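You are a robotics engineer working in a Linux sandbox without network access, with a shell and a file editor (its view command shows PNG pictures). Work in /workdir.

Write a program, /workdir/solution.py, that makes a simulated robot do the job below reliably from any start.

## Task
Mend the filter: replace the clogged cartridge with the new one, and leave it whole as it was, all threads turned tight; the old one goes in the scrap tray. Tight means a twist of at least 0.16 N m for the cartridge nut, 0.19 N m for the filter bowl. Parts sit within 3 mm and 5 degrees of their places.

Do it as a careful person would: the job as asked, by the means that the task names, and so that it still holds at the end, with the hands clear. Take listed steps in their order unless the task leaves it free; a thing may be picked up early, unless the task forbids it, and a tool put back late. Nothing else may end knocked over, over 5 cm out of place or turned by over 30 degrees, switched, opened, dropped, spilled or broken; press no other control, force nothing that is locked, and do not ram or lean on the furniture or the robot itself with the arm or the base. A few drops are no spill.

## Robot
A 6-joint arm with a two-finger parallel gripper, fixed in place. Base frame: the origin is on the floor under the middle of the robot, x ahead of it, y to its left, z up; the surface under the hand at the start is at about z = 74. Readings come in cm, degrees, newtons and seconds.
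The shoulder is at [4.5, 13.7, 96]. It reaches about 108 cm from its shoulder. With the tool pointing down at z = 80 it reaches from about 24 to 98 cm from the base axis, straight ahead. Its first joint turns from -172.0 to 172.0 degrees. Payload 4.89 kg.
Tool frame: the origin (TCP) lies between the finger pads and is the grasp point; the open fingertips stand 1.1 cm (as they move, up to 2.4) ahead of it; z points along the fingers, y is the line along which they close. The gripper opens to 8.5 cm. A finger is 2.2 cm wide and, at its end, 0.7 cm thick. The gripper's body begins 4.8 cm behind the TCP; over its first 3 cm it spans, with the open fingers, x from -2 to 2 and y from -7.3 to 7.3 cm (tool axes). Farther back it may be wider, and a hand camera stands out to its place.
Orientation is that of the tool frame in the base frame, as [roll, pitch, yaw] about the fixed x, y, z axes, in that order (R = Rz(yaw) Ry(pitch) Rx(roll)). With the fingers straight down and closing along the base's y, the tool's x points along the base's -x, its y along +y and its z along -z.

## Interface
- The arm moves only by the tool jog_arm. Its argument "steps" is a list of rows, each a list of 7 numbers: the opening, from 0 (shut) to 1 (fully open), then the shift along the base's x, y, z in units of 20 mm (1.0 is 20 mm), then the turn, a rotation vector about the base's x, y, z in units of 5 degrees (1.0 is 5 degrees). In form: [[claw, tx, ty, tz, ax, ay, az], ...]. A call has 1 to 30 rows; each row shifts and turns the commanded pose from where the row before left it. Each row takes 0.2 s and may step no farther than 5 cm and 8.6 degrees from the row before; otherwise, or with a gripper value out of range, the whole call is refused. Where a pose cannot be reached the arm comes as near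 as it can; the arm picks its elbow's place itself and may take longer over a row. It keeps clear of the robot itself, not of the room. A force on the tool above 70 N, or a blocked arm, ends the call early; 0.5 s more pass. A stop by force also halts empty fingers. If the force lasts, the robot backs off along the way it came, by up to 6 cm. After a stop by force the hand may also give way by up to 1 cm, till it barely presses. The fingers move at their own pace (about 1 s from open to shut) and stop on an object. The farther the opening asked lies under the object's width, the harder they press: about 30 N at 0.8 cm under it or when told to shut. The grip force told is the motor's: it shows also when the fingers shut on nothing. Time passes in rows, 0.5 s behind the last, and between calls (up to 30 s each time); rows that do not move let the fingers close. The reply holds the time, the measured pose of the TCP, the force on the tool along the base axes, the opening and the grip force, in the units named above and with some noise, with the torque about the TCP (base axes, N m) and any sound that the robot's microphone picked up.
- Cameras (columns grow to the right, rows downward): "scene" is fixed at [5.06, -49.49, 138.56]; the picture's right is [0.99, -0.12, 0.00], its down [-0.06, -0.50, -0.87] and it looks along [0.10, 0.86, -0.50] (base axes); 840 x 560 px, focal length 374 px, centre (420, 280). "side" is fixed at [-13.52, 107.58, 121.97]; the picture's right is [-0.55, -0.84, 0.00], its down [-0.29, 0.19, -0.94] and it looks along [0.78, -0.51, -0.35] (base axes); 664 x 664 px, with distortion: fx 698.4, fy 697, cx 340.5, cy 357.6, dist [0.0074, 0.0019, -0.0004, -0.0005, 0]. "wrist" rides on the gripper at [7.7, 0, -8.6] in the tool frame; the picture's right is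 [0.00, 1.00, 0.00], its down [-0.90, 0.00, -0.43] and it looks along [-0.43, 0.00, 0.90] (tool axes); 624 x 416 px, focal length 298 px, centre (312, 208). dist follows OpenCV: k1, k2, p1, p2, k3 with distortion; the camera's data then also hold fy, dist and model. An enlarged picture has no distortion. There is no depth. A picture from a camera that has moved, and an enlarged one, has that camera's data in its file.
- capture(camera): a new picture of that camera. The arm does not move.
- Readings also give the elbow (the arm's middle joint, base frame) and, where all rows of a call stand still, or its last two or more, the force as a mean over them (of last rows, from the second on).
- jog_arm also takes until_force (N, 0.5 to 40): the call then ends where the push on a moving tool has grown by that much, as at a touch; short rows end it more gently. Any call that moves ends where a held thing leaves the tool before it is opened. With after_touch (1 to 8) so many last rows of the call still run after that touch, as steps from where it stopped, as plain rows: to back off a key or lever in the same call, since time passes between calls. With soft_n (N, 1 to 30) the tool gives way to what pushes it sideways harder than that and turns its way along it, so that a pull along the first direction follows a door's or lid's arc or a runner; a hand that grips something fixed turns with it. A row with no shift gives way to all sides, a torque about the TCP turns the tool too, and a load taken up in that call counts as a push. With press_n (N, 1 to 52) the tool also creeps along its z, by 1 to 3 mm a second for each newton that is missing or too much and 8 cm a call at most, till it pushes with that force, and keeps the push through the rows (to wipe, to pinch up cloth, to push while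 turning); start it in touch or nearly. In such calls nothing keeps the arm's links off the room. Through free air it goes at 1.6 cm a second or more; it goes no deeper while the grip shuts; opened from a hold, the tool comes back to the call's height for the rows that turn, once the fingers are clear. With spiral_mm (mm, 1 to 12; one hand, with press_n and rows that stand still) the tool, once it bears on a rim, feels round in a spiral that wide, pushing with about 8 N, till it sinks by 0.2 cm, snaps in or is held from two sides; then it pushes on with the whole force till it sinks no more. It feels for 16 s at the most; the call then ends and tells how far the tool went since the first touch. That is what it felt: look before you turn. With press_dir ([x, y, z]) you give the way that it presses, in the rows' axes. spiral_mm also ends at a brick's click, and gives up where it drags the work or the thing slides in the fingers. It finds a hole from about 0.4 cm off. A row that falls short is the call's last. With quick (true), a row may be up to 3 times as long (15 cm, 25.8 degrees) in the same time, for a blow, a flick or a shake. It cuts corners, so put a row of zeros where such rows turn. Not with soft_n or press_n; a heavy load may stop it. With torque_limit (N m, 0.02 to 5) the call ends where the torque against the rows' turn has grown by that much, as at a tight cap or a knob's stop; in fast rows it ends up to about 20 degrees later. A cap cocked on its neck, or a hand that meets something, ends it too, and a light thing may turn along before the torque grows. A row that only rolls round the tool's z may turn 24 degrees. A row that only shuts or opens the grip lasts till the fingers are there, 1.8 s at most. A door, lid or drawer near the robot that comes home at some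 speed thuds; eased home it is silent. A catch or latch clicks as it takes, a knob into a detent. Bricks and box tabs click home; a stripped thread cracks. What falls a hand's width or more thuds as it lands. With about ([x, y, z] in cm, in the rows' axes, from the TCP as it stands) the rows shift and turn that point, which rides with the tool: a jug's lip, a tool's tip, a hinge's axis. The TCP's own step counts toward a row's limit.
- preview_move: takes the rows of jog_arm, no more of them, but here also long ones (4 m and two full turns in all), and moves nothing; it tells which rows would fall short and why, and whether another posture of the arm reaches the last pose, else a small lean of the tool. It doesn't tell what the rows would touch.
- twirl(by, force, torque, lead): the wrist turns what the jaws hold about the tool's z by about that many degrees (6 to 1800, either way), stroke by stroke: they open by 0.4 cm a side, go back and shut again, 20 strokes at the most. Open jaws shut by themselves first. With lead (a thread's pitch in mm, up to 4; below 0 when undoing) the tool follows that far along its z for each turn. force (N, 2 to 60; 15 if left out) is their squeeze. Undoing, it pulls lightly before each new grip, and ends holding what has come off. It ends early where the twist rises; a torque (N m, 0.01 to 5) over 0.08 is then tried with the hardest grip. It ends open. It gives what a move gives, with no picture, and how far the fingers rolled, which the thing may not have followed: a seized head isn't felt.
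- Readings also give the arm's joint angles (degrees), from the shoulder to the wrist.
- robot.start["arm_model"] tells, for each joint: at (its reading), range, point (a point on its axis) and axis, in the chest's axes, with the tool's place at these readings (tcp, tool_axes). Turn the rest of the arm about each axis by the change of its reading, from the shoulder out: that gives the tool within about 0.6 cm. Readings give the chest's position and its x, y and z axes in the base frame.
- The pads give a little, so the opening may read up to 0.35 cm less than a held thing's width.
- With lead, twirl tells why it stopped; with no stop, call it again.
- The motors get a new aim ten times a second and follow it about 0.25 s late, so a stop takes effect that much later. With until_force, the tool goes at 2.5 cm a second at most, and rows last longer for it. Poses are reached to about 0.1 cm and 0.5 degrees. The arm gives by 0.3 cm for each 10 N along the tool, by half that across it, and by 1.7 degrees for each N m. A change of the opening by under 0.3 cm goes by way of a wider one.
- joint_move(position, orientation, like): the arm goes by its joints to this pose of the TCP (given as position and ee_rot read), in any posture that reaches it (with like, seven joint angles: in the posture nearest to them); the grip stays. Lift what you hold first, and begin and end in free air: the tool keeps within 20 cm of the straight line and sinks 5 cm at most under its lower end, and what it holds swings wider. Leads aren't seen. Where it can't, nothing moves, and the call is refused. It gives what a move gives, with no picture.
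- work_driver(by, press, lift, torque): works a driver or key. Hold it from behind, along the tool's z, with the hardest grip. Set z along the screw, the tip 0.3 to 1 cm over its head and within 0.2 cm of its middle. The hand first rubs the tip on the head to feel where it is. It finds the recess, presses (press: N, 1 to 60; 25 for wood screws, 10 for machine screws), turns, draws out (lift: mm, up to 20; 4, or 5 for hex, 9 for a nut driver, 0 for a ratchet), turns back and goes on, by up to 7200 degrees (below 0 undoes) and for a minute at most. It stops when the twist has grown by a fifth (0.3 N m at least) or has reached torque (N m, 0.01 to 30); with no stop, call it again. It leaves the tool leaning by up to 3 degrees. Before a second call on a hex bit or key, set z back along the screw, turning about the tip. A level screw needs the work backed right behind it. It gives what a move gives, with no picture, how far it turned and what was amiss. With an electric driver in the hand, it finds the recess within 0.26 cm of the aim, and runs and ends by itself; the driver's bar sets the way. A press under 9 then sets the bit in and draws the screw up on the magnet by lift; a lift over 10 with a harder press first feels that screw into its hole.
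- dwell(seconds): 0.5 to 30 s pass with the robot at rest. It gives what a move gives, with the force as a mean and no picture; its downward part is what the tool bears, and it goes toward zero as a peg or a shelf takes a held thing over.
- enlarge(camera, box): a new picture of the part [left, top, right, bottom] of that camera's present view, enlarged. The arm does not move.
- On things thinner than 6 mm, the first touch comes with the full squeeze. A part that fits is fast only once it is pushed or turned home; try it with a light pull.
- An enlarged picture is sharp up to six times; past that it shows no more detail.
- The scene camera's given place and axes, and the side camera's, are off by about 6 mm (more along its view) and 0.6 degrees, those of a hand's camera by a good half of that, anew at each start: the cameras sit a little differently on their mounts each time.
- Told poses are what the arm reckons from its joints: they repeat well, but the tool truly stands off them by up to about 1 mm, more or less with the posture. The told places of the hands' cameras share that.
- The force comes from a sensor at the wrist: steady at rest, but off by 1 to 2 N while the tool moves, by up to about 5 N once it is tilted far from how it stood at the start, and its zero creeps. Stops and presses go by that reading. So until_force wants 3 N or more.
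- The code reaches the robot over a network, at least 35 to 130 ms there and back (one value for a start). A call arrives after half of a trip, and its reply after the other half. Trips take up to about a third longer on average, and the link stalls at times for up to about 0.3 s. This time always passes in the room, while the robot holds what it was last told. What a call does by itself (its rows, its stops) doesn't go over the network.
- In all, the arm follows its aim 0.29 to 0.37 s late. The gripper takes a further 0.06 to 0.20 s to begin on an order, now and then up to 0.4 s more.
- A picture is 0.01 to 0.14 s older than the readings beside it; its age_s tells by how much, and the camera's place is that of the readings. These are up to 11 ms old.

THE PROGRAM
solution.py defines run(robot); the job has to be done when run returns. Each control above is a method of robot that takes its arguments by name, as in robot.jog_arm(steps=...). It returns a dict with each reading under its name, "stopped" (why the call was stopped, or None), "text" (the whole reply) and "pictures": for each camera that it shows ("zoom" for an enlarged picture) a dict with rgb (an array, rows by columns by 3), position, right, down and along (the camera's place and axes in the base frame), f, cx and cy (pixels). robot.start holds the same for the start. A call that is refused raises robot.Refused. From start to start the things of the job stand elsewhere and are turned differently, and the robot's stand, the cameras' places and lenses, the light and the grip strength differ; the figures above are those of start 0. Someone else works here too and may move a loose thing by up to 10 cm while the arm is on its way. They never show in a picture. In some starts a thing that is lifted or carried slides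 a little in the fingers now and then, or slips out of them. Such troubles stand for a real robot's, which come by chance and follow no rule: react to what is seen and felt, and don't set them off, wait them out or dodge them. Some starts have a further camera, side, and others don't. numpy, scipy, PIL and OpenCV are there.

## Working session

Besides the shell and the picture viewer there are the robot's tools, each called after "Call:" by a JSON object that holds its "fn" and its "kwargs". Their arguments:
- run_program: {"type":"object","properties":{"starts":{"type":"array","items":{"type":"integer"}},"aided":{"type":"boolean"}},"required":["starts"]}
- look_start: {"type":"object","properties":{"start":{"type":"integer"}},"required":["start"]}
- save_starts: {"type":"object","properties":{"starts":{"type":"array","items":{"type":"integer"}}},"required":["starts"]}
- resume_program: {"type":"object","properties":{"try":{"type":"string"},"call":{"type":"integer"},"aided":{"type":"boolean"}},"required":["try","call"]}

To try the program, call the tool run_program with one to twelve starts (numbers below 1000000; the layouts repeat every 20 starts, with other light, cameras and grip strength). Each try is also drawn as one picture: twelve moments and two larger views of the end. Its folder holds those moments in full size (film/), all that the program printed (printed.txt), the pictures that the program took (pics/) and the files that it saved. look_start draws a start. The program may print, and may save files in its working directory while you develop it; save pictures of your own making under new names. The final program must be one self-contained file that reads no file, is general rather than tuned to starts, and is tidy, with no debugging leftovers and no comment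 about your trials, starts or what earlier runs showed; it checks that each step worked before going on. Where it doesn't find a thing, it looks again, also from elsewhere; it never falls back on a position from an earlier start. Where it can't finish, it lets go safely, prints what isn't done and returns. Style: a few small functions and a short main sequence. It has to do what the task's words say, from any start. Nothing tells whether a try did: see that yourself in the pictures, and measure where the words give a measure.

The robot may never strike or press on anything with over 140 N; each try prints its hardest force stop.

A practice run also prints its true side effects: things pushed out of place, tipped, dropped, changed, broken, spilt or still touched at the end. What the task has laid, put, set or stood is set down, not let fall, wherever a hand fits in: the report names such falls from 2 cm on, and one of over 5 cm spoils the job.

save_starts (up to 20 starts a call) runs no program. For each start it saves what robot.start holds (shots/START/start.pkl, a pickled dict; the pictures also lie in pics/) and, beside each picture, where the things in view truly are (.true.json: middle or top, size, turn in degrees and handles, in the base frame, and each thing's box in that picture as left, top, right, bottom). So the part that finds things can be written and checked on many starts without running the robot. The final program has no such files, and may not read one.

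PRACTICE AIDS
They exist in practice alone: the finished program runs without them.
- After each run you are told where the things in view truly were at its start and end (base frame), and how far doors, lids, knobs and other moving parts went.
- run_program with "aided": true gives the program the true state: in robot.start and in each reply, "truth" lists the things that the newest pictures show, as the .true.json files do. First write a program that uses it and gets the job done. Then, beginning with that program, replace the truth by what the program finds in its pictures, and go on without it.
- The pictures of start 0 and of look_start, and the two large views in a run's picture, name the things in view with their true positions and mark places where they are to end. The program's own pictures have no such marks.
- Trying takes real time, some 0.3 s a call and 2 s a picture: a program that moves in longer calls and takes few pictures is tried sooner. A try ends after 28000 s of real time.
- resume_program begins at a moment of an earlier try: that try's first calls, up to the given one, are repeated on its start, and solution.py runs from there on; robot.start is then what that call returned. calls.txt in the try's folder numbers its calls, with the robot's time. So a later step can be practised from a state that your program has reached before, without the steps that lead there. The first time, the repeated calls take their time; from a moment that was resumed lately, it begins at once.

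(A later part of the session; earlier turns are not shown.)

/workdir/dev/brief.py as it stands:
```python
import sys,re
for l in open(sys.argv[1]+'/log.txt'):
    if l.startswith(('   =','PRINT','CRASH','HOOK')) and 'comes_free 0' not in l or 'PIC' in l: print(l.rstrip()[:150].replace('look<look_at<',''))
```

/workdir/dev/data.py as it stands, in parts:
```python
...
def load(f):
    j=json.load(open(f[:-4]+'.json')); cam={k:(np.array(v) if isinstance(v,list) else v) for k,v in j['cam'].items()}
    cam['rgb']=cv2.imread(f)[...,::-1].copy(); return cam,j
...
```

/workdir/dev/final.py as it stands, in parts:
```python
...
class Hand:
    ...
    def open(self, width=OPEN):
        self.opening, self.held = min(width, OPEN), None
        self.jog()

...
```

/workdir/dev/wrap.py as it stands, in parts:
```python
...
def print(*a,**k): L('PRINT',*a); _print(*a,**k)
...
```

```bash
cd /workdir && python - <<'E'
import cv2,numpy as np,glob
ims=[]
for n in (211,213,218,220,242,253,271,297):
    f=glob.glob(f'runs/050_start380/v_{n}_*.png')[0]
    im=cv2.imread(f); cv2.putText(im,str(n),(4,20),0,0.7,(0,0,255),2); ims.append(im)
cv2.imwrite('m.png',np.vstack([np.hstack(ims[i:i+2]) for i in range(0,8,2)]))
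E
awk '/^21[0-9] |^2[2-5][0-9] /' runs/050_start380/log.txt | cut -c1-260
```

```text
210 cnut travel<pick_up<fetch t408.7 p[42.11, 62.49, 89.96] r[179.9, -0.1, -94.7] F[0.2, 0.2, 0.2] Tz-0.01 w8.48 g0
211 cnut look<see_below<pick_up PIC
212 cnut lower<pick_up<fetch t414.6 p[42.17, 62.5, 78.94] r[179.9, -0.1, -94.7] F[0.1, 0.4, 0.1] Tz-0.01 w8.48 g0
213 cnut look<see_below<pick_up PIC
214 cnut travel<overlook<search t417.3 p[42.15, 62.48, 89.86] r[179.9, -0.1, -94.7] F[0.3, 0.3, -0.8] Tz-0.03 w8.48 g0
215 cnut travel<overlook<search t419.7 p[42.17, 62.29, 105.96] r[-179.8, -0.1, -34.6] F[0.3, 0.6, -1.0] Tz-0.04 w8.48 g0
216 cnut look<search<locate PIC
217 cnut travel<pick_up<fetch t429.1 p[47.66, 68.02, 89.86] r[180.0, 0.1, -70.6] F[0.6, 0.5, -0.2] Tz-0.02 w8.48 g0
218 cnut look<see_below<pick_up PIC
219 cnut lower<pick_up<fetch t434.9 p[47.69, 68.01, 78.88] r[-179.9, 0.1, -70.7] F[0.3, 0.1, 0.4] Tz-0.02 w8.48 g0
220 cnut look<see_below<pick_up PIC
221 cnut pick_up<fetch<mount t436.4 p[47.61, 67.8, 78.88] r[-179.9, 0.1, -70.7] F[0.3, 0.8, -0.1] Tz-0.02 w8.48 g0
222 cnut open<grip_crosswise<pick_up t437.9 p[47.81, 67.9, 79.46] r[-179.0, 0.4, -70.8] F[1.91, 0.6, 6.34] Tz-0.09 w4.97 g3
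223 cnut lower<grip_crosswise<pick_up t439.1 p[47.79, 67.91, 79.51] r[-179.2, 0.2, -70.8] F[1.1, 0.7, 2.2] Tz-0.05 w4.91 g1 stopped in row 3: the force on the tool changed by as much as was asked; the commanded pose now lies on the ro
224 cnut travel<overlook<search t441.2 p[47.62, 67.75, 89.73] r[-180.0, 0.0, -70.8] F[0.1, 0.3, -0.8] Tz-0.04 w4.88 g0
225 cnut travel<overlook<search t445.8 p[47.62, 67.77, 106.12] r[179.9, -0.3, 144.7] F[0.7, 0.6, -0.7] Tz-0.03 w4.88 g0
226 cnut open<look<search t447.3 p[47.62, 67.78, 106.12] r[179.9, -0.3, 144.7] F[0.33, 0.53, -0.72] Tz-0.03 w8.48 g0
227 cnut look<search<locate PIC
228 cnut travel<pick_up<fetch t456.1 p[47.67, 67.93, 89.94] r[179.9, 0.0, -95.5] F[0.3, -0.1, -0.1] Tz-0.02 w8.48 g0
229 cnut look<see_below<pick_up PIC
230 cnut lower<pick_up<fetch t462.0 p[47.67, 67.97, 78.96] r[179.9, 0.0, -95.6] F[0.2, 0.3, 0.1] Tz-0.02 w8.48 g0
231 cnut look<see_below<pick_up PIC
232 cnut pick_up<fetch<mount t463.6 p[47.6, 67.85, 78.93] r[179.9, 0.0, -95.6] F[0.3, 0.9, 0.0] Tz-0.02 w8.48 g0
233 cnut open<grip_crosswise<pick_up t465.1 p[47.79, 67.88, 79.48] r[-179.3, 0.3, -95.7] F[1.79, 0.18, 6.52] Tz-0.08 w4.97 g3
234 cnut lower<grip_crosswise<pick_up t466.2 p[47.74, 67.86, 79.51] r[-179.0, 0.3, -95.7] F[1.0, 1.6, 2.1] Tz-0.02 w4.91 g1 stopped in row 3: the force on the tool changed by as much as was asked; the commanded pose now lies on the ro
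235 cnut travel<overlook<search t468.4 p[47.57, 67.82, 89.73] r[-180.0, 0.0, -95.3] F[0.1, 0.1, -0.6] Tz-0.04 w4.88 g0
236 cnut travel<overlook<search t471.3 p[63.58, 53.19, 106.04] r[-179.9, -0.1, -140.4] F[0.0, 0.9, -0.1] Tz-0.03 w4.88 g0
237 cnut open<look<search t472.9 p[63.58, 53.19, 106.04] r[-179.8, -0.2, -140.4] F[0.0, 0.73, -0.14] Tz-0.03 w8.48 g0
238 cnut look<search<locate PIC
239 cnut travel<pick_up<fetch t486.1 p[47.32, 68.08, 89.8] r[179.9, -0.2, -45.2] F[0.3, 0.3, -0.2] Tz-0.01 w8.48 g0
240 cnut look<see_below<pick_up PIC
241 cnut lower<pick_up<fetch t491.8 p[47.35, 68.11, 78.88] r[180.0, -0.2, -45.2] F[0.2, 0.4, 0.1] Tz-0.02 w8.48 g0
242 cnut look<see_below<pick_up PIC
243 cnut pick_up<fetch<mount t493.5 p[47.67, 67.92, 78.9] r[180.0, -0.2, -45.2] F[0.1, 0.8, -0.3] Tz-0.03 w8.48 g0
244 cnut open<grip_crosswise<pick_up t495.0 p[47.66, 67.93, 78.9] r[180.0, -0.2, -45.2] F[0.05, 0.82, -0.36] Tz-0.03 w4.88 g0
245 cnut lower<grip_crosswise<pick_up t496.8 p[47.67, 67.94, 76.56] r[180.0, -0.2, -45.2] F[0.2, 0.2, -0.2] Tz-0.03 w4.88 g0
246 cnut open<take<grip_crosswise t502.5 p[47.71, 67.95, 76.72] r[-179.8, -0.1, -45.4] F[-0.29, -0.13, 3.91] Tz-0.11 w2.75 g37
247 cnut open<take<grip_crosswise t504.3 p[47.71, 67.95, 76.73] r[-179.9, -0.1, -45.3] F[-0.06, 0.22, -0.4] Tz-0.03 w4.84 g0
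248 cnut travel<overlook<search t506.8 p[47.69, 67.95, 89.68] r[-179.8, -0.1, -45.3] F[0.2, 0.5, -0.8] Tz-0.04 w4.84 g0
249 cnut travel<overlook<search t509.8 p[36.2, 51.56, 106.0] r[-179.9, -0.1, -125.2] F[0.0, 0.9, -0.7] Tz-0.03 w4.84 g0
250 cnut open<look<search t511.3 p[36.22, 51.57, 106.0] r[-179.9, -0.2, -125.2] F[0.22, 0.64, -0.6] Tz-0.03 w8.51 g0
251 cnut look<search<locate PIC
252 cnut travel<overlook<search t515.8 p[28.46, 77.99, 106.08] r[-180.0, -0.3, -110.6] F[0.7, 0.5, -0.1] Tz-0.02 w8.51 g0
253 cnut look<search<locate PIC
254 cnut travel<overlook<search t519.5 p[49.49, 70.33, 106.02] r[179.8, -0.2, -125.4] F[-0.5, 0.7, 0.1] Tz-0.03 w8.51 g0
255 cnut look<search<locate PIC
256 cnut travel<overlook<search t524.2 p[51.74, 35.96, 105.92] r[180.0, 0.2, -55.3] F[-0.1, 1.0, 0.1] Tz-0.02 w8.51 g0
257 cnut look<search<locate PIC
258 cnut travel<overlook<search t530.3 p[16.45, 60.8, 106.1] r[-179.7, 0.1, 164.6] F[0.8, 0.3, 0.1] Tz-0.03 w8.51 g0
259 cnut look<search<locate PIC
```

View /workdir/m.png

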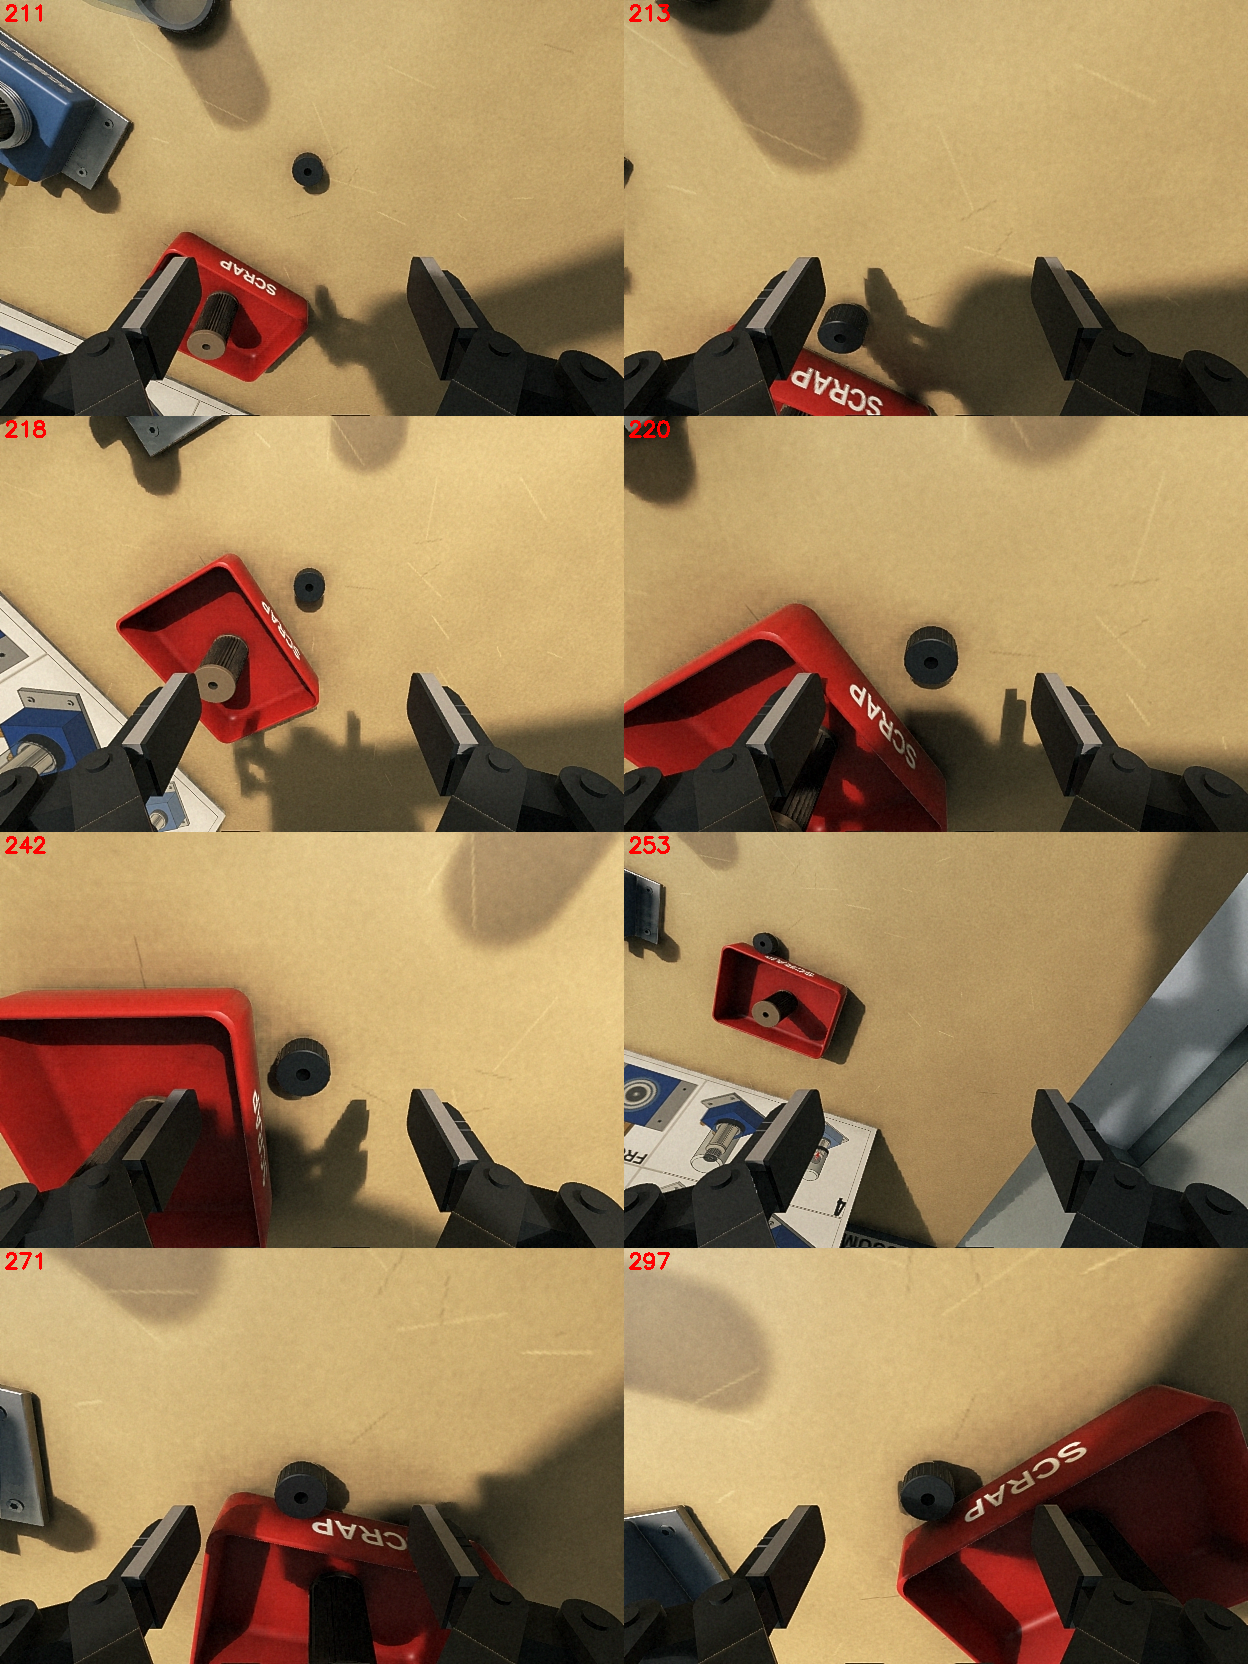

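```bash
cd /workdir && ls shots | head -50 | tr '\n' ' '; python - <<'E'
import glob,json,numpy as np
rows=[]
for d in sorted(glob.glob('shots/*'),key=lambda s:int(s.split('/')[-1])):
    T={}
    for f in glob.glob(d+'/**/*.true.json',recursive=True):
        j=json.load(open(f))
        for t in (j if isinstance(j,list) else j.get('things',[])): T[t['name']]=t
    if not rows: print({k:{a:b for a,b in v.items() if a!='box'} for k,v in T.items()})
    try:
        n=np.array(T['new cartridge']['centre'][:2]); b=np.array(T['filter bowl']['centre'][:2]); t=T['scrap tray']; 
        rows.append((d,round(np.linalg.norm(n-b),1),round(np.linalg.norm(n-np.array((t.get('centre') or t.get('top'))[:2])),1)))
    except KeyError as e: print(d,e)
print(rows)
E
grep -h "cnut open<take<grip_crosswise" runs/050_start3*/log.txt | grep -o "w[0-9.]* g[0-9]*" | sort | uniq -c | head -40;grep -h "filterbowl open<take<grip_crosswise" runs/050_start3*/log.txt | grep -o "w[0-9.]* " | sort | uniq -c | head -40; grep -h "newc open<take<grip_crosswise" runs/050_start3*/log.txt | grep -o "w[0-9.]* " | sort | uniq -c | head -40
```

```text
0 1 10 11 12 13 14 15 16 17 18 19 2 3 4 5 6 7 8 9 {'new cartridge': {'name': 'new cartridge', 'centre': [59.7, 44.3, 76.7], 'size': [3.4, 3.4, 5.5], 'yaw': 164.0, 'tilt': 0, 'foot_top_z': [74.0, 79.5]}, 'cartridge nut': {'name': 'cartridge nut', 'centre': [62.9, 55.9, 83.8], 'size': [2.5, 2.5, 1.8], 'yaw': -45.0, 'tilt': 0, 'foot_top_z': [82.9, 84.7]}, 'filter bowl': {'name': 'filter bowl', 'centre': [62.9, 55.9, 81.8], 'size': [5.6, 5.5, 8.8], 'yaw': -45.0, 'tilt': 0, 'foot_top_z': [77.4, 86.2]}, 'clogged cartridge': {'name': 'clogged cartridge', 'centre': [62.9, 55.9, 80.1], 'size': [3.4, 3.4, 5.5], 'yaw': -45.0, 'tilt': 0, 'foot_top_z': [77.4, 82.9]}, 'scrap':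 {'name': 'scrap', 'top': [52.3, 76.4, 74.4], 'size': [14.4, 10.4], 'yaw': -42.0}}
shots/0 'scrap tray'
{'new cartridge': {'name': 'new cartridge', 'centre': [79.4, 37.8, 76.7], 'size': [3.4, 3.4, 5.5], 'yaw': 1.0, 'tilt': 0, 'foot_top_z': [74.0, 79.5]}, 'cartridge nut': {'name': 'cartridge nut', 'centre': [62.9, 41.7, 83.8], 'size': [2.5, 2.5, 1.8], 'yaw': -45.0, 'tilt': 0, 'foot_top_z': [82.9, 84.7]}, 'filter bowl': {'name': 'filter bowl', 'centre': [62.9, 41.7, 81.8], 'size': [5.6, 5.5, 8.8], 'yaw': -45.0, 'tilt': 0, 'foot_top_z': [77.4, 86.2]}, 'clogged cartridge': {'name': 'clogged cartridge', 'centre': [62.9, 41.7, 80.1], 'size': [3.4, 3.4, 5.5], 'yaw': -45.0, 'tilt': 0, 'foot_top_z': [77.4, 82.9]}, 'scrap': {'name': 'scrap', 'top': [52.3, 62.2, 74.4], 'size': [14.4, 10.4], 'yaw': -42.0}}
shots/1 'scrap tray'
{'new cartridge': {'name': 'new cartridge', 'centre': [89.3, 33.8, 76.7], 'size': [3.4, 3.4, 5.5], 'yaw': 28.0, 'tilt': 0, 'foot_top_z': [74.0, 79.5]}, 'cartridge nut': {'name': 'cartridge nut', 'centre': [70.0, 41.7, 83.8], 'size': [2.5, 2.5, 1.8], 'yaw': -45.0, 'tilt': 0, 'foot_top_z': [82.9, 84.7]}, 'filter bowl': {'name': 'filter bowl', 'centre': [70.0, 41.7, 81.8], 'size': [5.6, 5.5, 8.8], 'yaw': -45.0, 'tilt': 0, 'foot_top_z': [77.4, 86.2]}, 'clogged cartridge': {'name': 'clogged cartridge', 'centre': [70.0, 41.7, 80.1], 'size': [3.4, 3.4, 5.5], 'yaw': -45.0, 'tilt': 0, 'foot_top_z': [77.4, 82.9]}, 'scrap': {'name': 'scrap', 'top': [59.4, 62.2, 74.4], 'size': [14.4, 10.4], 'yaw': -42.0}}
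shots/2 'scrap tray'
{'new cartridge': {'name': 'new cartridge', 'centre': [69.4, 24.3, 76.7], 'size': [3.4, 3.4, 5.5], 'yaw': -125.0, 'tilt': 0, 'foot_top_z': [74.0, 79.5]}, 'cartridge nut': {'name': 'cartridge nut', 'centre': [66.5, 45.3, 83.8], 'size': [2.5, 2.5, 1.8], 'yaw': -45.0, 'tilt': 0, 'foot_top_z': [82.9, 84.7]}, 'filter bowl': {'name': 'filter bowl', 'centre': [66.5, 45.3, 81.8], 'size': [5.6, 5.5, 8.8], 'yaw': -45.0, 'tilt': 0, 'foot_top_z': [77.4, 86.2]}, 'clogged cartridge': {'name': 'clogged cartridge', 'centre': [66.5, 45.3, 80.1], 'size': [3.4, 3.4, 5.5], 'yaw': -45.0, 'tilt': 0, 'foot_top_z': [77.4, 82.9]}, 'scrap': {'name': 'scrap', 'top': [55.9, 65.8, 74.4], 'size': [14.4, 10.4], 'yaw': -42.0}}
shots/3 'scrap tray'
{'new cartridge': {'name': 'new cartridge', 'centre': [84.3, 40.1, 76.7], 'size': [3.4, 3.4, 5.5], 'yaw': 127.0, 'tilt': 0, 'foot_top_z': [74.0, 79.5]}, 'cartridge nut': {'name': 'cartridge nut', 'centre': [66.5, 45.3, 83.8], 'size': [2.5, 2.5, 1.8], 'yaw': -45.0, 'tilt': 0, 'foot_top_z': [82.9, 84.7]}, 'filter bowl': {'name': 'filter bowl', 'centre': [66.5, 45.3, 81.8], 'size': [5.6, 5.5, 8.8], 'yaw': -45.0, 'tilt': 0, 'foot_top_z': [77.4, 86.2]}, 'clogged cartridge': {'name': 'clogged cartridge', 'centre': [66.5, 45.3, 80.1], 'size': [3.4, 3.4, 5.5], 'yaw': -45.0, 'tilt': 0, 'foot_top_z': [77.4, 82.9]}, 'scrap': {'name': 'scrap', 'top': [55.8, 65.8, 74.4], 'size': [14.4, 10.4], 'yaw': -42.0}}
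shots/4 'scrap tray'
{'new cartridge': {'name': 'new cartridge', 'centre': [71.3, 35.8, 76.7], 'size': [3.4, 3.4, 5.5], 'yaw': 94.0, 'tilt': 0, 'foot_top_z': [74.0, 79.5]}, 'cartridge nut': {'name': 'cartridge nut', 'centre': [77.1, 41.7, 83.8], 'size': [2.5, 2.5, 1.8], 'yaw': -45.0, 'tilt': 0, 'foot_top_z': [82.9, 84.7]}, 'filter bowl': {'name': 'filter bowl', 'centre': [77.1, 41.7, 81.8], 'size': [5.6, 5.5, 8.8], 'yaw': -45.0, 'tilt': 0, 'foot_top_z': [77.4, 86.2]}, 'clogged cartridge': {'name': 'clogged cartridge', 'centre': [77.1, 41.7, 80.1], 'size': [3.4, 3.4, 5.5], 'yaw': -45.0, 'tilt': 0, 'foot_top_z': [77.4, 82.9]}, 'scrap': {'name': 'scrap', 'top': [66.5, 62.2, 74.4], 'size': [14.4, 10.4], 'yaw': -42.0}}
shots/5 'scrap tray'
{'new cartridge': {'name': 'new cartridge', 'centre': [78.2, 31.6, 76.7], 'size': [3.4, 3.4, 5.5], 'yaw': 150.0, 'tilt': 0, 'foot_top_z': [74.0, 79.5]}, 'cartridge nut': {'name': 'cartridge nut', 'centre': [70.0, 48.8, 83.8], 'size': [2.5, 2.5, 1.8], 'yaw': -45.0, 'tilt': 0, 'foot_top_z': [82.9, 84.7]}, 'filter bowl': {'name': 'filter bowl', 'centre': [70.0, 48.8, 81.8], 'size': [5.6, 5.5, 8.8], 'yaw': -45.0, 'tilt': 0, 'foot_top_z': [77.4, 86.2]}, 'clogged cartridge': {'name': 'clogged cartridge', 'centre': [70.0, 48.8, 80.1], 'size': [3.4, 3.4, 5.5], 'yaw': -45.0, 'tilt': 0, 'foot_top_z': [77.4, 82.9]}, 'scrap': {'name': 'scrap', 'top': [59.4, 69.3, 74.4], 'size': [14.4, 10.4], 'yaw': -42.0}}
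shots/6 'scrap tray'
{'new cartridge': {'name': 'new cartridge', 'centre': [75.4, 30.3, 76.7], 'size': [3.4, 3.4, 5.5], 'yaw': 71.0, 'tilt': 0, 'foot_top_z': [74.0, 79.5]}, 'cartridge nut': {'name': 'cartridge nut', 'centre': [62.9, 41.7, 83.8], 'size': [2.5, 2.5, 1.8], 'yaw': -45.0, 'tilt': 0, 'foot_top_z': [82.9, 84.7]}, 'filter bowl': {'name': 'filter bowl', 'centre': [62.9, 41.7, 81.8], 'size': [5.6, 5.5, 8.8], 'yaw': -45.0, 'tilt': 0, 'foot_top_z': [77.4, 86.2]}, 'clogged cartridge': {'name': 'clogged cartridge', 'centre': [62.9, 41.7, 80.1], 'size': [3.4, 3.4, 5.5], 'yaw': -45.0, 'tilt': 0, 'foot_top_z': [77.4, 82.9]}, 'scrap': {'name': 'scrap', 'top': [52.3, 62.2, 74.4], 'size': [14.4, 10.4], 'yaw': -42.0}}
shots/7 'scrap tray'
{'new cartridge': {'name': 'new cartridge', 'centre': [50.4, 42.6, 76.7], 'size': [3.4, 3.4, 5.5], 'yaw': 165.0, 'tilt': 0, 'foot_top_z': [74.0, 79.5]}, 'cartridge nut': {'name': 'cartridge nut', 'centre': [62.9, 34.7, 83.8], 'size': [2.5, 2.5, 1.8], 'yaw': -45.0, 'tilt': 0, 'foot_top_z': [82.9, 84.7]}, 'filter bowl': {'name': 'filter bowl', 'centre': [62.9, 34.7, 81.8], 'size': [5.6, 5.5, 8.8], 'yaw': -45.0, 'tilt': 0, 'foot_top_z': [77.4, 86.2]}, 'clogged cartridge': {'name': 'clogged cartridge', 'centre': [62.9, 34.7, 80.1], 'size': [3.4, 3.4, 5.5], 'yaw': -45.0, 'tilt': 0, 'foot_top_z': [77.4, 82.9]}, 'scrap': {'name': 'scrap', 'top': [52.3, 55.2, 74.4], 'size': [14.4, 10.4], 'yaw': -42.0}}
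shots/8 'scrap tray'
{'new cartridge': {'name': 'new cartridge', 'centre': [51.1, 36.7, 76.7], 'size': [3.4, 3.4, 5.5], 'yaw': 43.0, 'tilt': 0, 'foot_top_z': [74.0, 79.5]}, 'cartridge nut': {'name': 'cartridge nut', 'centre': [59.4, 45.3, 83.8], 'size': [2.5, 2.5, 1.8], 'yaw': -45.0, 'tilt': 0, 'foot_top_z': [82.9, 84.7]}, 'filter bowl': {'name': 'filter bowl', 'centre': [59.4, 45.3, 81.8], 'size': [5.6, 5.5, 8.8], 'yaw': -45.0, 'tilt': 0, 'foot_top_z': [77.4, 86.2]}, 'clogged cartridge': {'name': 'clogged cartridge', 'centre': [59.4, 45.3, 80.1], 'size': [3.4, 3.4, 5.5], 'yaw': -45.0, 'tilt': 0, 'foot_top_z': [77.4, 82.9]}, 'scrap': {'name': 'scrap', 'top': [48.8, 65.8, 74.4], 'size': [14.4, 10.4], 'yaw': -42.0}, 'scrap tray': {'name': 'scrap tray', 'centre': [48.8, 65.8, 75.7], 'size': [15.0, 11.0, 3.5], 'yaw': -42.0, 'tilt': 0, 'foot_top_z': [74.0, 77.5]}}
shots/10 'scrap tray'
shots/11 'scrap tray'
shots/12 'scrap tray'
shots/13 'scrap tray'
shots/14 'scrap tray'
shots/15 'scrap tray'
shots/16 'scrap tray'
shots/19 'scrap tray'
[('shots/9', np.float64(12.0), np.float64(29.2)), ('shots/17', np.float64(15.9), np.float64(30.3)), ('shots/18', np.float64(24.4), np.float64(47.5))]
      1 w0.29 g34
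      2 w2.43 g33
      1 w2.44 g30
      3 w2.44 g31
      1 w2.44 g35
      3 w2.44 g36
      2 w2.44 g44
      2 w2.47 g28
      2 w2.47 g31
      2 w2.47 g36
      2 w2.48 g33
      2 w2.48 g34
      4 w2.48 g36
      1 w2.48 g37
      3 w2.48 g38
      1 w2.48 g43
      1 w2.48 g44
      2 w2.49 g42
      1 w2.59 g36
      2 w2.68 g38
      2 w2.72 g38
      1 w2.75 g37
      1 w2.77 g36
      2 w4.84 g0
      1 w4.85 g0
      4 w4.91 g0
      1 w5.43 
      2 w5.44 
      1 w5.45 
      4 w5.47 
      4 w5.48 
      1 w5.51 
      1 w5.52 
      2 w5.55 
      4 w5.56 
      4 w5.57 
      2 w3.26 
      1 w3.27 
      1 w3.28 
      3 w3.29 
      6 w3.31 
      1 w3.32 
      6 w3.33 
      6 w3.35 
      2 w3.36 
      2 w3.4 
      2 w3.41 
```

```bash
cd /workdir && cat dev/drops.py dev/oldput.py dev/traydrop.py; python dev/brief.py runs/050_start382 | tail -50
```

```text
import random as _random
_PLAN=None
_CHOICES=[[('filterbowl','set_down'),('newc','put_on')],[('filterbowl','put_on'),('cloggedc','scrap')],[('cnut','put_on'),('newc','put_on')],[('cnut','set_down'),('filterbowl','put_on')],[('cnut','put_on'),('filterbowl','set_down')]]
def HOOK(spy,name,k,part,names):
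    global _PLAN,_RND
    if _PLAN is None:
        _RND=_random.Random(str(spy.start['pictures']['scene']['position'])); _PLAN=list(_RND.choice(_CHOICES))
    if name=='capture' and part and spy.T:
        t=[t for n,t in spy.T.items() if n.replace('cartridge','c').replace(' ','')==part]
        if t: L('HOOK before',np.round(t[0]['centre'],1).tolist())
    if name!='jog_arm' or len(names)<2 or names[0]!='travel' or (part,names[1]) not in _PLAN: return
    rows=k['steps']
    if rows[0][0]>0 or np.hypot(*rows[0][1:3])*len(rows)<2: return
    _PLAN.remove((part,names[1]))
    rows=rows[:22]; i=_RND.randrange(0,len(rows)); rows=rows[:i+3]+[[0]*7 for _ in range(8)]
    for r in rows[i:i+3]: r[0]=min(1,(spy.last['gripper_width']+1.5)/8.5)
    k['steps']=rows; L('HOOK drop',part,names[1],i,len(rows)-8)

import random as _random
def _run(robot):
    """Dev test: lay the old cartridge down in a tight place, then let the program scrap it."""
    hand=Hand(robot); rnd=_random.Random(str(robot.start['pictures']['scene']['position']))
    axis=feel_axis(hand,find_filter(hand))
    site=Site(axis,find_tray(hand,axis),dict.fromkeys([BOWL,NUT,OLD],axis),[],[])
    for st in [(locate,NEW),(park,BOWL),(park,NUT)]: persist(hand,site,*st)
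    tray=find_tray(hand,site.tray); fetch(hand,site,OLD)
    kind=rnd.choice(['wall','stand','wall2','stand','between'])
    n,d=(-132,6.15) if kind=='wall' else (-42,8.0)
    if kind=='stand': n,d=rnd.choice([(-132,6.15),(-42,8.0)])
    xy=tray+(d+rnd.uniform(2.2,3.0))*heading(n)+rnd.uniform(-2,2)*heading(n+90); yaw=n+90+(180 if n==-132 and rnd.random()<0 else 0)
    if kind=='between':
        xy=(site.places[BOWL]+axis)/2+rnd.uniform(-1,1); yaw=bearing(axis-site.places[BOWL])+rnd.choice([90,-90])
    yaw=bearing(xy)+wrap(yaw-bearing(xy)); L('HOOK',kind,xy,yaw)
    if kind=='stand':
        hand.travel(xy,yaw); hand.lower(3,pace=0.25); hand.open(4.0)
    else:
        xy=xy-2*heading(yaw)
        hand.travel(xy,yaw); hand.move(tilt=40,turn=5); hand.lower(3,pace=0.25,tilt=40); hand.open(4.2); hand.rise(10,tilt=40)
    hand.travel(xy,hand.yaw); hand.robot.dwell(seconds=3)
    site.places[OLD]=xy; hand.upset.add(OLD.name); L('HOOK laid')
    try: persist(hand,site,scrap,OLD)
    except Stuck as e: print('Stopped',e)
    withdraw(hand)

import random as _random
def _run(robot):
    """Dev test: let the old cartridge go over the tray, then let the program scrap it."""
    hand=Hand(robot); rnd=_random.Random(str(robot.start['pictures']['scene']['position']))
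    axis=feel_axis(hand,find_filter(hand))
    site=Site(axis,find_tray(hand,axis),dict.fromkeys([BOWL,NUT,OLD],axis),[],[])
    for st in [(locate,NEW),(park,BOWL),(park,NUT)]: persist(hand,site,*st)
    tray=find_tray(hand,site.tray); fetch(hand,site,OLD)
    xy=tray+rnd.uniform(-2,6)*heading(-42)+rnd.uniform(-3.5,2)*heading(48); L('HOOK at',xy)
    hand.travel(xy,bearing(xy)); hand.move(tilt=rnd.choice([0,0,8,15])); hand.open(5); hand.robot.dwell(seconds=3)
    site.places[OLD]=xy; hand.upset.add(OLD.name); L('HOOK laid')
    try: persist(hand,site,scrap,OLD)
    except Stuck as e: print('Stopped',e)
    withdraw(hand)
256 cnut look<see_below<pick_up PIC
   = find_part [0.7, [58.32, 35.55], [0.0, 0.0, 1.0]] cpu0.4
PRINT cartridge nut: the fingers did not pass it
263 cnut look<search<locate PIC
   = find_part [0.58, [58.51, 35.3], [0.0, 0.0, 1.0]] cpu1.5
265 cnut look<search<locate PIC
   = find_part [0.32, [58.41, 34.96], [0.0, 0.0, 1.0]] cpu0.8
267 cnut look<search<locate PIC
   = find_part [0.56, [58.29, 35.42], [0.0, 0.0, 1.0]] cpu1.2
269 cnut look<search<locate PIC
   = find_part [0.58, [58.38, 35.43], [0.0, 0.0, 1.0]] cpu0.9
271 cnut look<search<locate PIC
   = find_part [0.55, [58.69, 35.3], [0.0, 0.0, 1.0]] cpu0.8
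273 cnut look<search<locate PIC
   = find_part [0.22, [57.89, 35.08], [0.97, -0.26, -0.0]] cpu1.5
275 cnut look<search<locate PIC
   = find_part [0.26, [57.79, 35.4], [0.0, 0.0, 1.0]] cpu2.6
277 cnut look<search<locate PIC
   = find_part [0.66, [58.49, 35.34], [0.0, 0.0, 1.0]] cpu1.0
279 cnut look<see_below<pick_up PIC
   = find_part [0.77, [58.46, 35.5], [0.0, 0.0, 1.0]] cpu0.3
281 cnut look<see_below<pick_up PIC
   = find_part [0.77, [58.34, 35.49], [0.0, 0.0, 1.0]] cpu0.5
PRINT cartridge nut: the fingers did not pass it
288 cnut look<search<locate PIC
   = find_part [0.3, [58.06, 34.89], [0.97, -0.26, -0.0]] cpu0.9
290 cnut look<search<locate PIC
   = find_part [0.52, [58.28, 35.22], [0.0, 0.0, 1.0]] cpu1.3
292 cnut look<search<locate PIC
   = find_part [0.6, [58.42, 35.5], [0.0, 0.0, 1.0]] cpu0.9
294 cnut look<search<locate PIC
   = find_part [0.59, [58.64, 35.42], [0.0, 0.0, 1.0]] cpu0.9
296 cnut look<search<locate PIC
   = find_part [0.24, [58.0, 34.88], [0.87, -0.5, -0.0]] cpu2.7
298 cnut look<search<locate PIC
   = find_part [0.22, [57.43, 35.33], [0.71, 0.71, 0.0]] cpu3.2
300 cnut look<search<locate PIC
   = find_part [0.66, [58.43, 35.43], [0.0, 0.0, 1.0]] cpu1.0
302 cnut look<see_below<pick_up PIC
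   = find_part [0.68, [58.46, 35.54], [0.0, 0.0, 1.0]] cpu0.4
304 cnut look<see_below<pick_up PIC
   = find_part [0.63, [58.43, 35.59], [0.0, 0.0, 1.0]] cpu0.5
   = top_error -0.02 cpu0.0
378 filterbowl look<search<locate PIC
   = find_part [0.94, [59.84, 29.12], [0.0, 0.0, 1.0]] cpu1.0
380 filterbowl look<see_below<pick_up PIC
   = find_part [0.9, [59.88, 29.02], [0.0, 0.0, 1.0]] cpu0.5
382 filterbowl look<see_below<pick_up PIC
   = find_part [0.85, [59.85, 28.86], [0.0, 0.0, 1.0]] cpu0.4
   = top_error 0.01 cpu0.0
```

```bash
cd /workdir && python - <<'E'
import glob,json,numpy as np
rows=[]
for d in sorted(glob.glob('shots/*'),key=lambda s:int(s.split('/')[-1])):
    T={}
    for f in glob.glob(d+'/**/*.true.json',recursive=True):
        j=json.load(open(f))
        for t in (j if isinstance(j,list) else j.get('things',[])): T[t['name']]=t
    n=np.array(T['new cartridge']['centre'][:2]); b=np.array(T['filter bowl']['centre'][:2]); t=T['scrap']
    rows.append((int(d[6:]),float(round(np.linalg.norm(n-b),1)),float(round(np.linalg.norm(n-t['top'][:2]),1))))
print(rows)
import cv2
ims=[]
fs=sorted(glob.glob('runs/050_start382/v_*see_below_cnut.png'))
print(fs)
for f in fs[:2]+fs[-4:]:
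    im=cv2.imread(f); cv2.putText(im,f.split('/')[-1][2:5],(4,20),0,0.7,(0,0,255),2); ims.append(im)
cv2.imwrite('m.png',np.vstack([np.hstack(ims[i:i+2]) for i in range(0,6,2)]))
E
python dev/brief.py runs/050_start382 | grep -n "PRINT"; grep "cnut.*grip_crosswise" runs/050_start382/log.txt | cut -c1-200
```

```text
38:PRINT new cartridge: it slipped out of the fingers
39:PRINT new cartridge, on the filter: the fingers did not close on it
54:PRINT cartridge nut: it is not where it was seen
61:PRINT cartridge nut: the fingers did not pass it
82:PRINT cartridge nut: the fingers did not pass it
258 cnut open<grip_crosswise<pick_up t503.3 p[58.31, 35.56, 83.59] r[-179.9, -0.2, 166.2] F[0.95, -0.56, -0.02] Tz0.0 w4.83 g0
259 cnut lower<grip_crosswise<pick_up t505.4 p[58.33, 35.6, 80.78] r[-179.8, -0.2, 166.2] F[0.6, -0.1, 1.0] Tz0.0 w4.83 g0 stopped in row 8: the force on the tool changed by as much as was asked; the 
283 cnut open<grip_crosswise<pick_up t558.6 p[58.39, 35.59, 84.06] r[179.9, 0.3, -168.7] F[-0.06, -1.28, 8.19] Tz0.0 w5.28 g1
284 cnut lower<grip_crosswise<pick_up t560.3 p[58.4, 35.57, 82.59] r[179.8, 0.2, -168.6] F[-0.1, -0.2, 4.0] Tz-0.01 w5.25 g0 stopped in row 6: the force on the tool changed by as much as was asked; th
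306 cnut open<grip_crosswise<pick_up t613.5 p[58.4, 35.54, 78.74] r[-179.9, 0.0, 141.1] F[0.61, -0.25, 0.52] Tz0.0 w4.83 g0
307 cnut lower<grip_crosswise<pick_up t615.2 p[58.43, 35.56, 76.65] r[-179.9, 0.0, 141.1] F[0.9, -0.3, 0.5] Tz0.01 w4.83 g0
308 cnut open<take<grip_crosswise t616.6 p[58.43, 35.56, 76.66] r[180.0, 0.0, 141.1] F[1.02, -0.23, 0.65] Tz0.01 w2.43 g33
309 cnut open<grip_crosswise<pick_up t618.3 p[58.43, 35.56, 76.66] r[180.0, 0.0, 141.1] F[1.02, -0.17, 0.59] Tz0.01 w4.45 g0
310 cnut grip_crosswise<pick_up<fetch t622.5 p[58.44, 35.6, 76.63] r[-179.9, 0.1, 51.3] F[0.7, -0.5, 0.7] Tz-0.01 w4.45 g0
311 cnut open<take<grip_crosswise t624.0 p[58.44, 35.6, 76.63] r[-179.9, 0.1, 51.3] F[0.61, -0.33, 0.49] Tz0.0 w2.43 g33Traceback (most recent call last):
  File "<stdin>", line 8, in <module>
KeyError: 'scrap'
```

View /workdir/m.png

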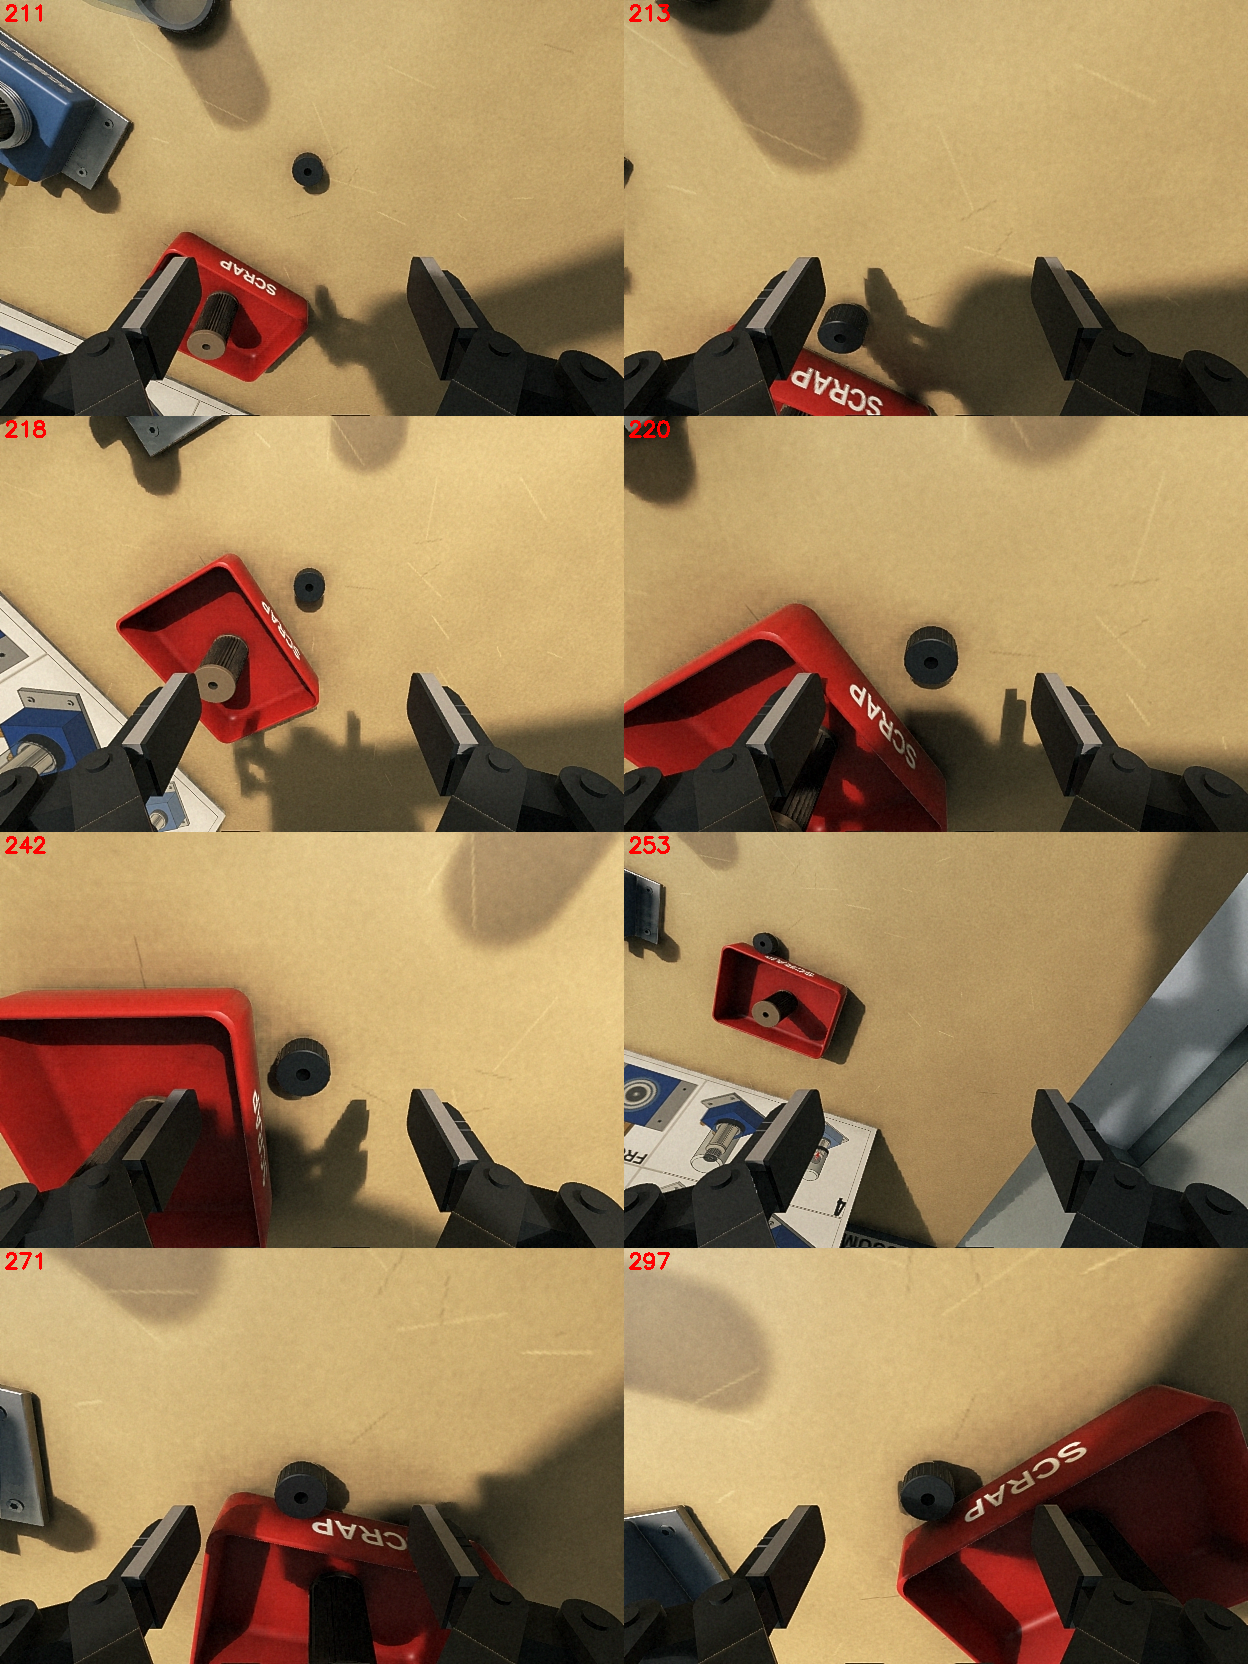

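```bash
cd /workdir && python - <<'E'
import glob,json,numpy as np
rows=[]
for d in sorted(glob.glob('shots/*'),key=lambda s:int(s.split('/')[-1])):
    T={}
    for f in glob.glob(d+'/**/*.true.json',recursive=True):
        j=json.load(open(f))
        for t in (j if isinstance(j,list) else j.get('things',[])): T[t['name']]=t
    try:
        n=np.array(T['new cartridge']['centre'][:2]); b=np.array(T['filter bowl']['centre'][:2])
        rows.append((int(d[6:]),float(round(np.linalg.norm(n-b),1)),float(round(np.linalg.norm(n-b-[-10.6,20.5]),1))))
    except KeyError: print(d)
print(rows)
import cv2
ims=[]
fs=sorted(glob.glob('runs/050_start382/v_*see_below_cnut.png'))
for f in fs[2:4]+fs[-2:]:
    im=cv2.imread(f); cv2.putText(im,f.split('/')[-1][2:5],(4,20),0,0.7,(0,0,255),2); ims.append(im)
cv2.imwrite('m.png',np.vstack([np.hstack(ims[i:i+2]) for i in range(0,4,2)]))
E
grep -A1 "park PIC" runs/050_start382/log.txt; grep -n "^25[0-9] \|^24[0-9] " runs/050_start382/log.txt | cut -c1-200
```

```text
[(0, 12.0, 32.9), (1, 17.0, 36.5), (2, 20.9, 41.2), (3, 21.2, 43.6), (4, 18.5, 38.3), (5, 8.3, 26.8), (6, 19.1, 42.1), (7, 16.9, 39.4), (8, 14.8, 12.7), (9, 12.0, 29.2), (10, 12.9, 31.4), (11, 12.2, 23.8), (12, 14.5, 21.2), (13, 9.7, 21.4), (14, 20.1, 42.9), (15, 24.6, 47.6), (16, 11.6, 33.8), (17, 15.9, 30.3), (18, 24.4, 47.5), (19, 13.6, 36.7)]
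82 filterbowl look<park PIC
   = find_part [0.81, [61.11, 31.42], [0.0, 0.0, 1.0]] cpu0.4
--
156 cnut look<park PIC
   = find_part [0.78, [53.4, 41.96], [0.0, 0.0, 1.0]] cpu0.4
276:240 newc lower<top_error<mount t460.3 p[69.97, 41.7, 85.33] r[179.9, 0.0, -8.9] F[1.4, -0.2, 0.8] Tz0.01 w1.92 g0 stopped in row 22: the force on the tool changed by as much as was asked; the comm
277:241 newc top_error<mount t461.1 p[69.95, 41.71, 86.79] r[179.9, 0.0, -8.9] F[1.0, -0.1, -0.4] Tz-0.01 w1.92 g0
279:242 cnut travel<overlook<search t462.4 p[69.94, 41.69, 89.97] r[179.9, 0.0, -8.9] F[0.9, -0.1, -0.3] Tz-0.01 w1.92 g0
280:243 cnut travel<overlook<search t466.4 p[53.11, 41.84, 106.11] r[179.7, -0.1, -141.6] F[1.2, -0.1, -0.3] Tz0.0 w1.92 g0
281:244 cnut open<look<search t468.2 p[53.11, 41.85, 106.13] r[179.7, -0.1, -141.6] F[1.01, -0.12, -0.33] Tz0.0 w8.51 g0
282:245 cnut look<search<locate PIC
284:246 cnut travel<pick_up<fetch t476.8 p[53.24, 41.82, 89.98] r[180.0, -0.3, -86.9] F[1.1, -0.6, 0.3] Tz0.02 w8.51 g0
285:247 cnut look<see_below<pick_up PIC
287:248 cnut lower<pick_up<fetch t482.4 p[53.24, 41.84, 78.95] r[180.0, -0.2, -87.0] F[0.6, -0.4, 0.7] Tz0.02 w8.51 g0
288:249 cnut look<see_below<pick_up PIC
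291:250 cnut travel<overlook<search t485.0 p[53.27, 41.85, 89.96] r[180.0, -0.2, -87.0] F[0.7, -0.6, -0.5] Tz-0.01 w8.51 g0
292:251 cnut travel<overlook<search t487.0 p[53.09, 41.77, 106.05] r[-180.0, 0.0, -51.8] F[0.9, -0.1, -0.3] Tz0.0 w8.51 g0
293:252 cnut look<search<locate PIC
295:253 cnut travel<pick_up<fetch t496.5 p[58.52, 35.44, 90.01] r[-179.9, -0.3, 166.2] F[0.8, -0.1, 0.3] Tz-0.01 w8.51 g0
296:254 cnut look<see_below<pick_up PIC
298:255 cnut lower<pick_up<fetch t500.5 p[58.53, 35.45, 83.59] r[-179.8, -0.3, 166.2] F[0.3, -0.1, 0.9] Tz0.0 w8.51 g0 stopped in row 15: the force on the tool changed by as much as was asked; the com
299:256 cnut look<see_below<pick_up PIC
301:257 cnut pick_up<fetch<mount t501.9 p[58.31, 35.56, 83.59] r[-179.9, -0.2, 166.2] F[1.0, -0.7, 0.2] Tz0.0 w8.51 g0
302:258 cnut open<grip_crosswise<pick_up t503.3 p[58.31, 35.56, 83.59] r[-179.9, -0.2, 166.2] F[0.95, -0.56, -0.02] Tz0.0 w4.83 g0
303:259 cnut lower<grip_crosswise<pick_up t505.4 p[58.33, 35.6, 80.78] r[-179.8, -0.2, 166.2] F[0.6, -0.1, 1.0] Tz0.0 w4.83 g0 stopped in row 8: the force on the tool changed by as much as was asked; 
```

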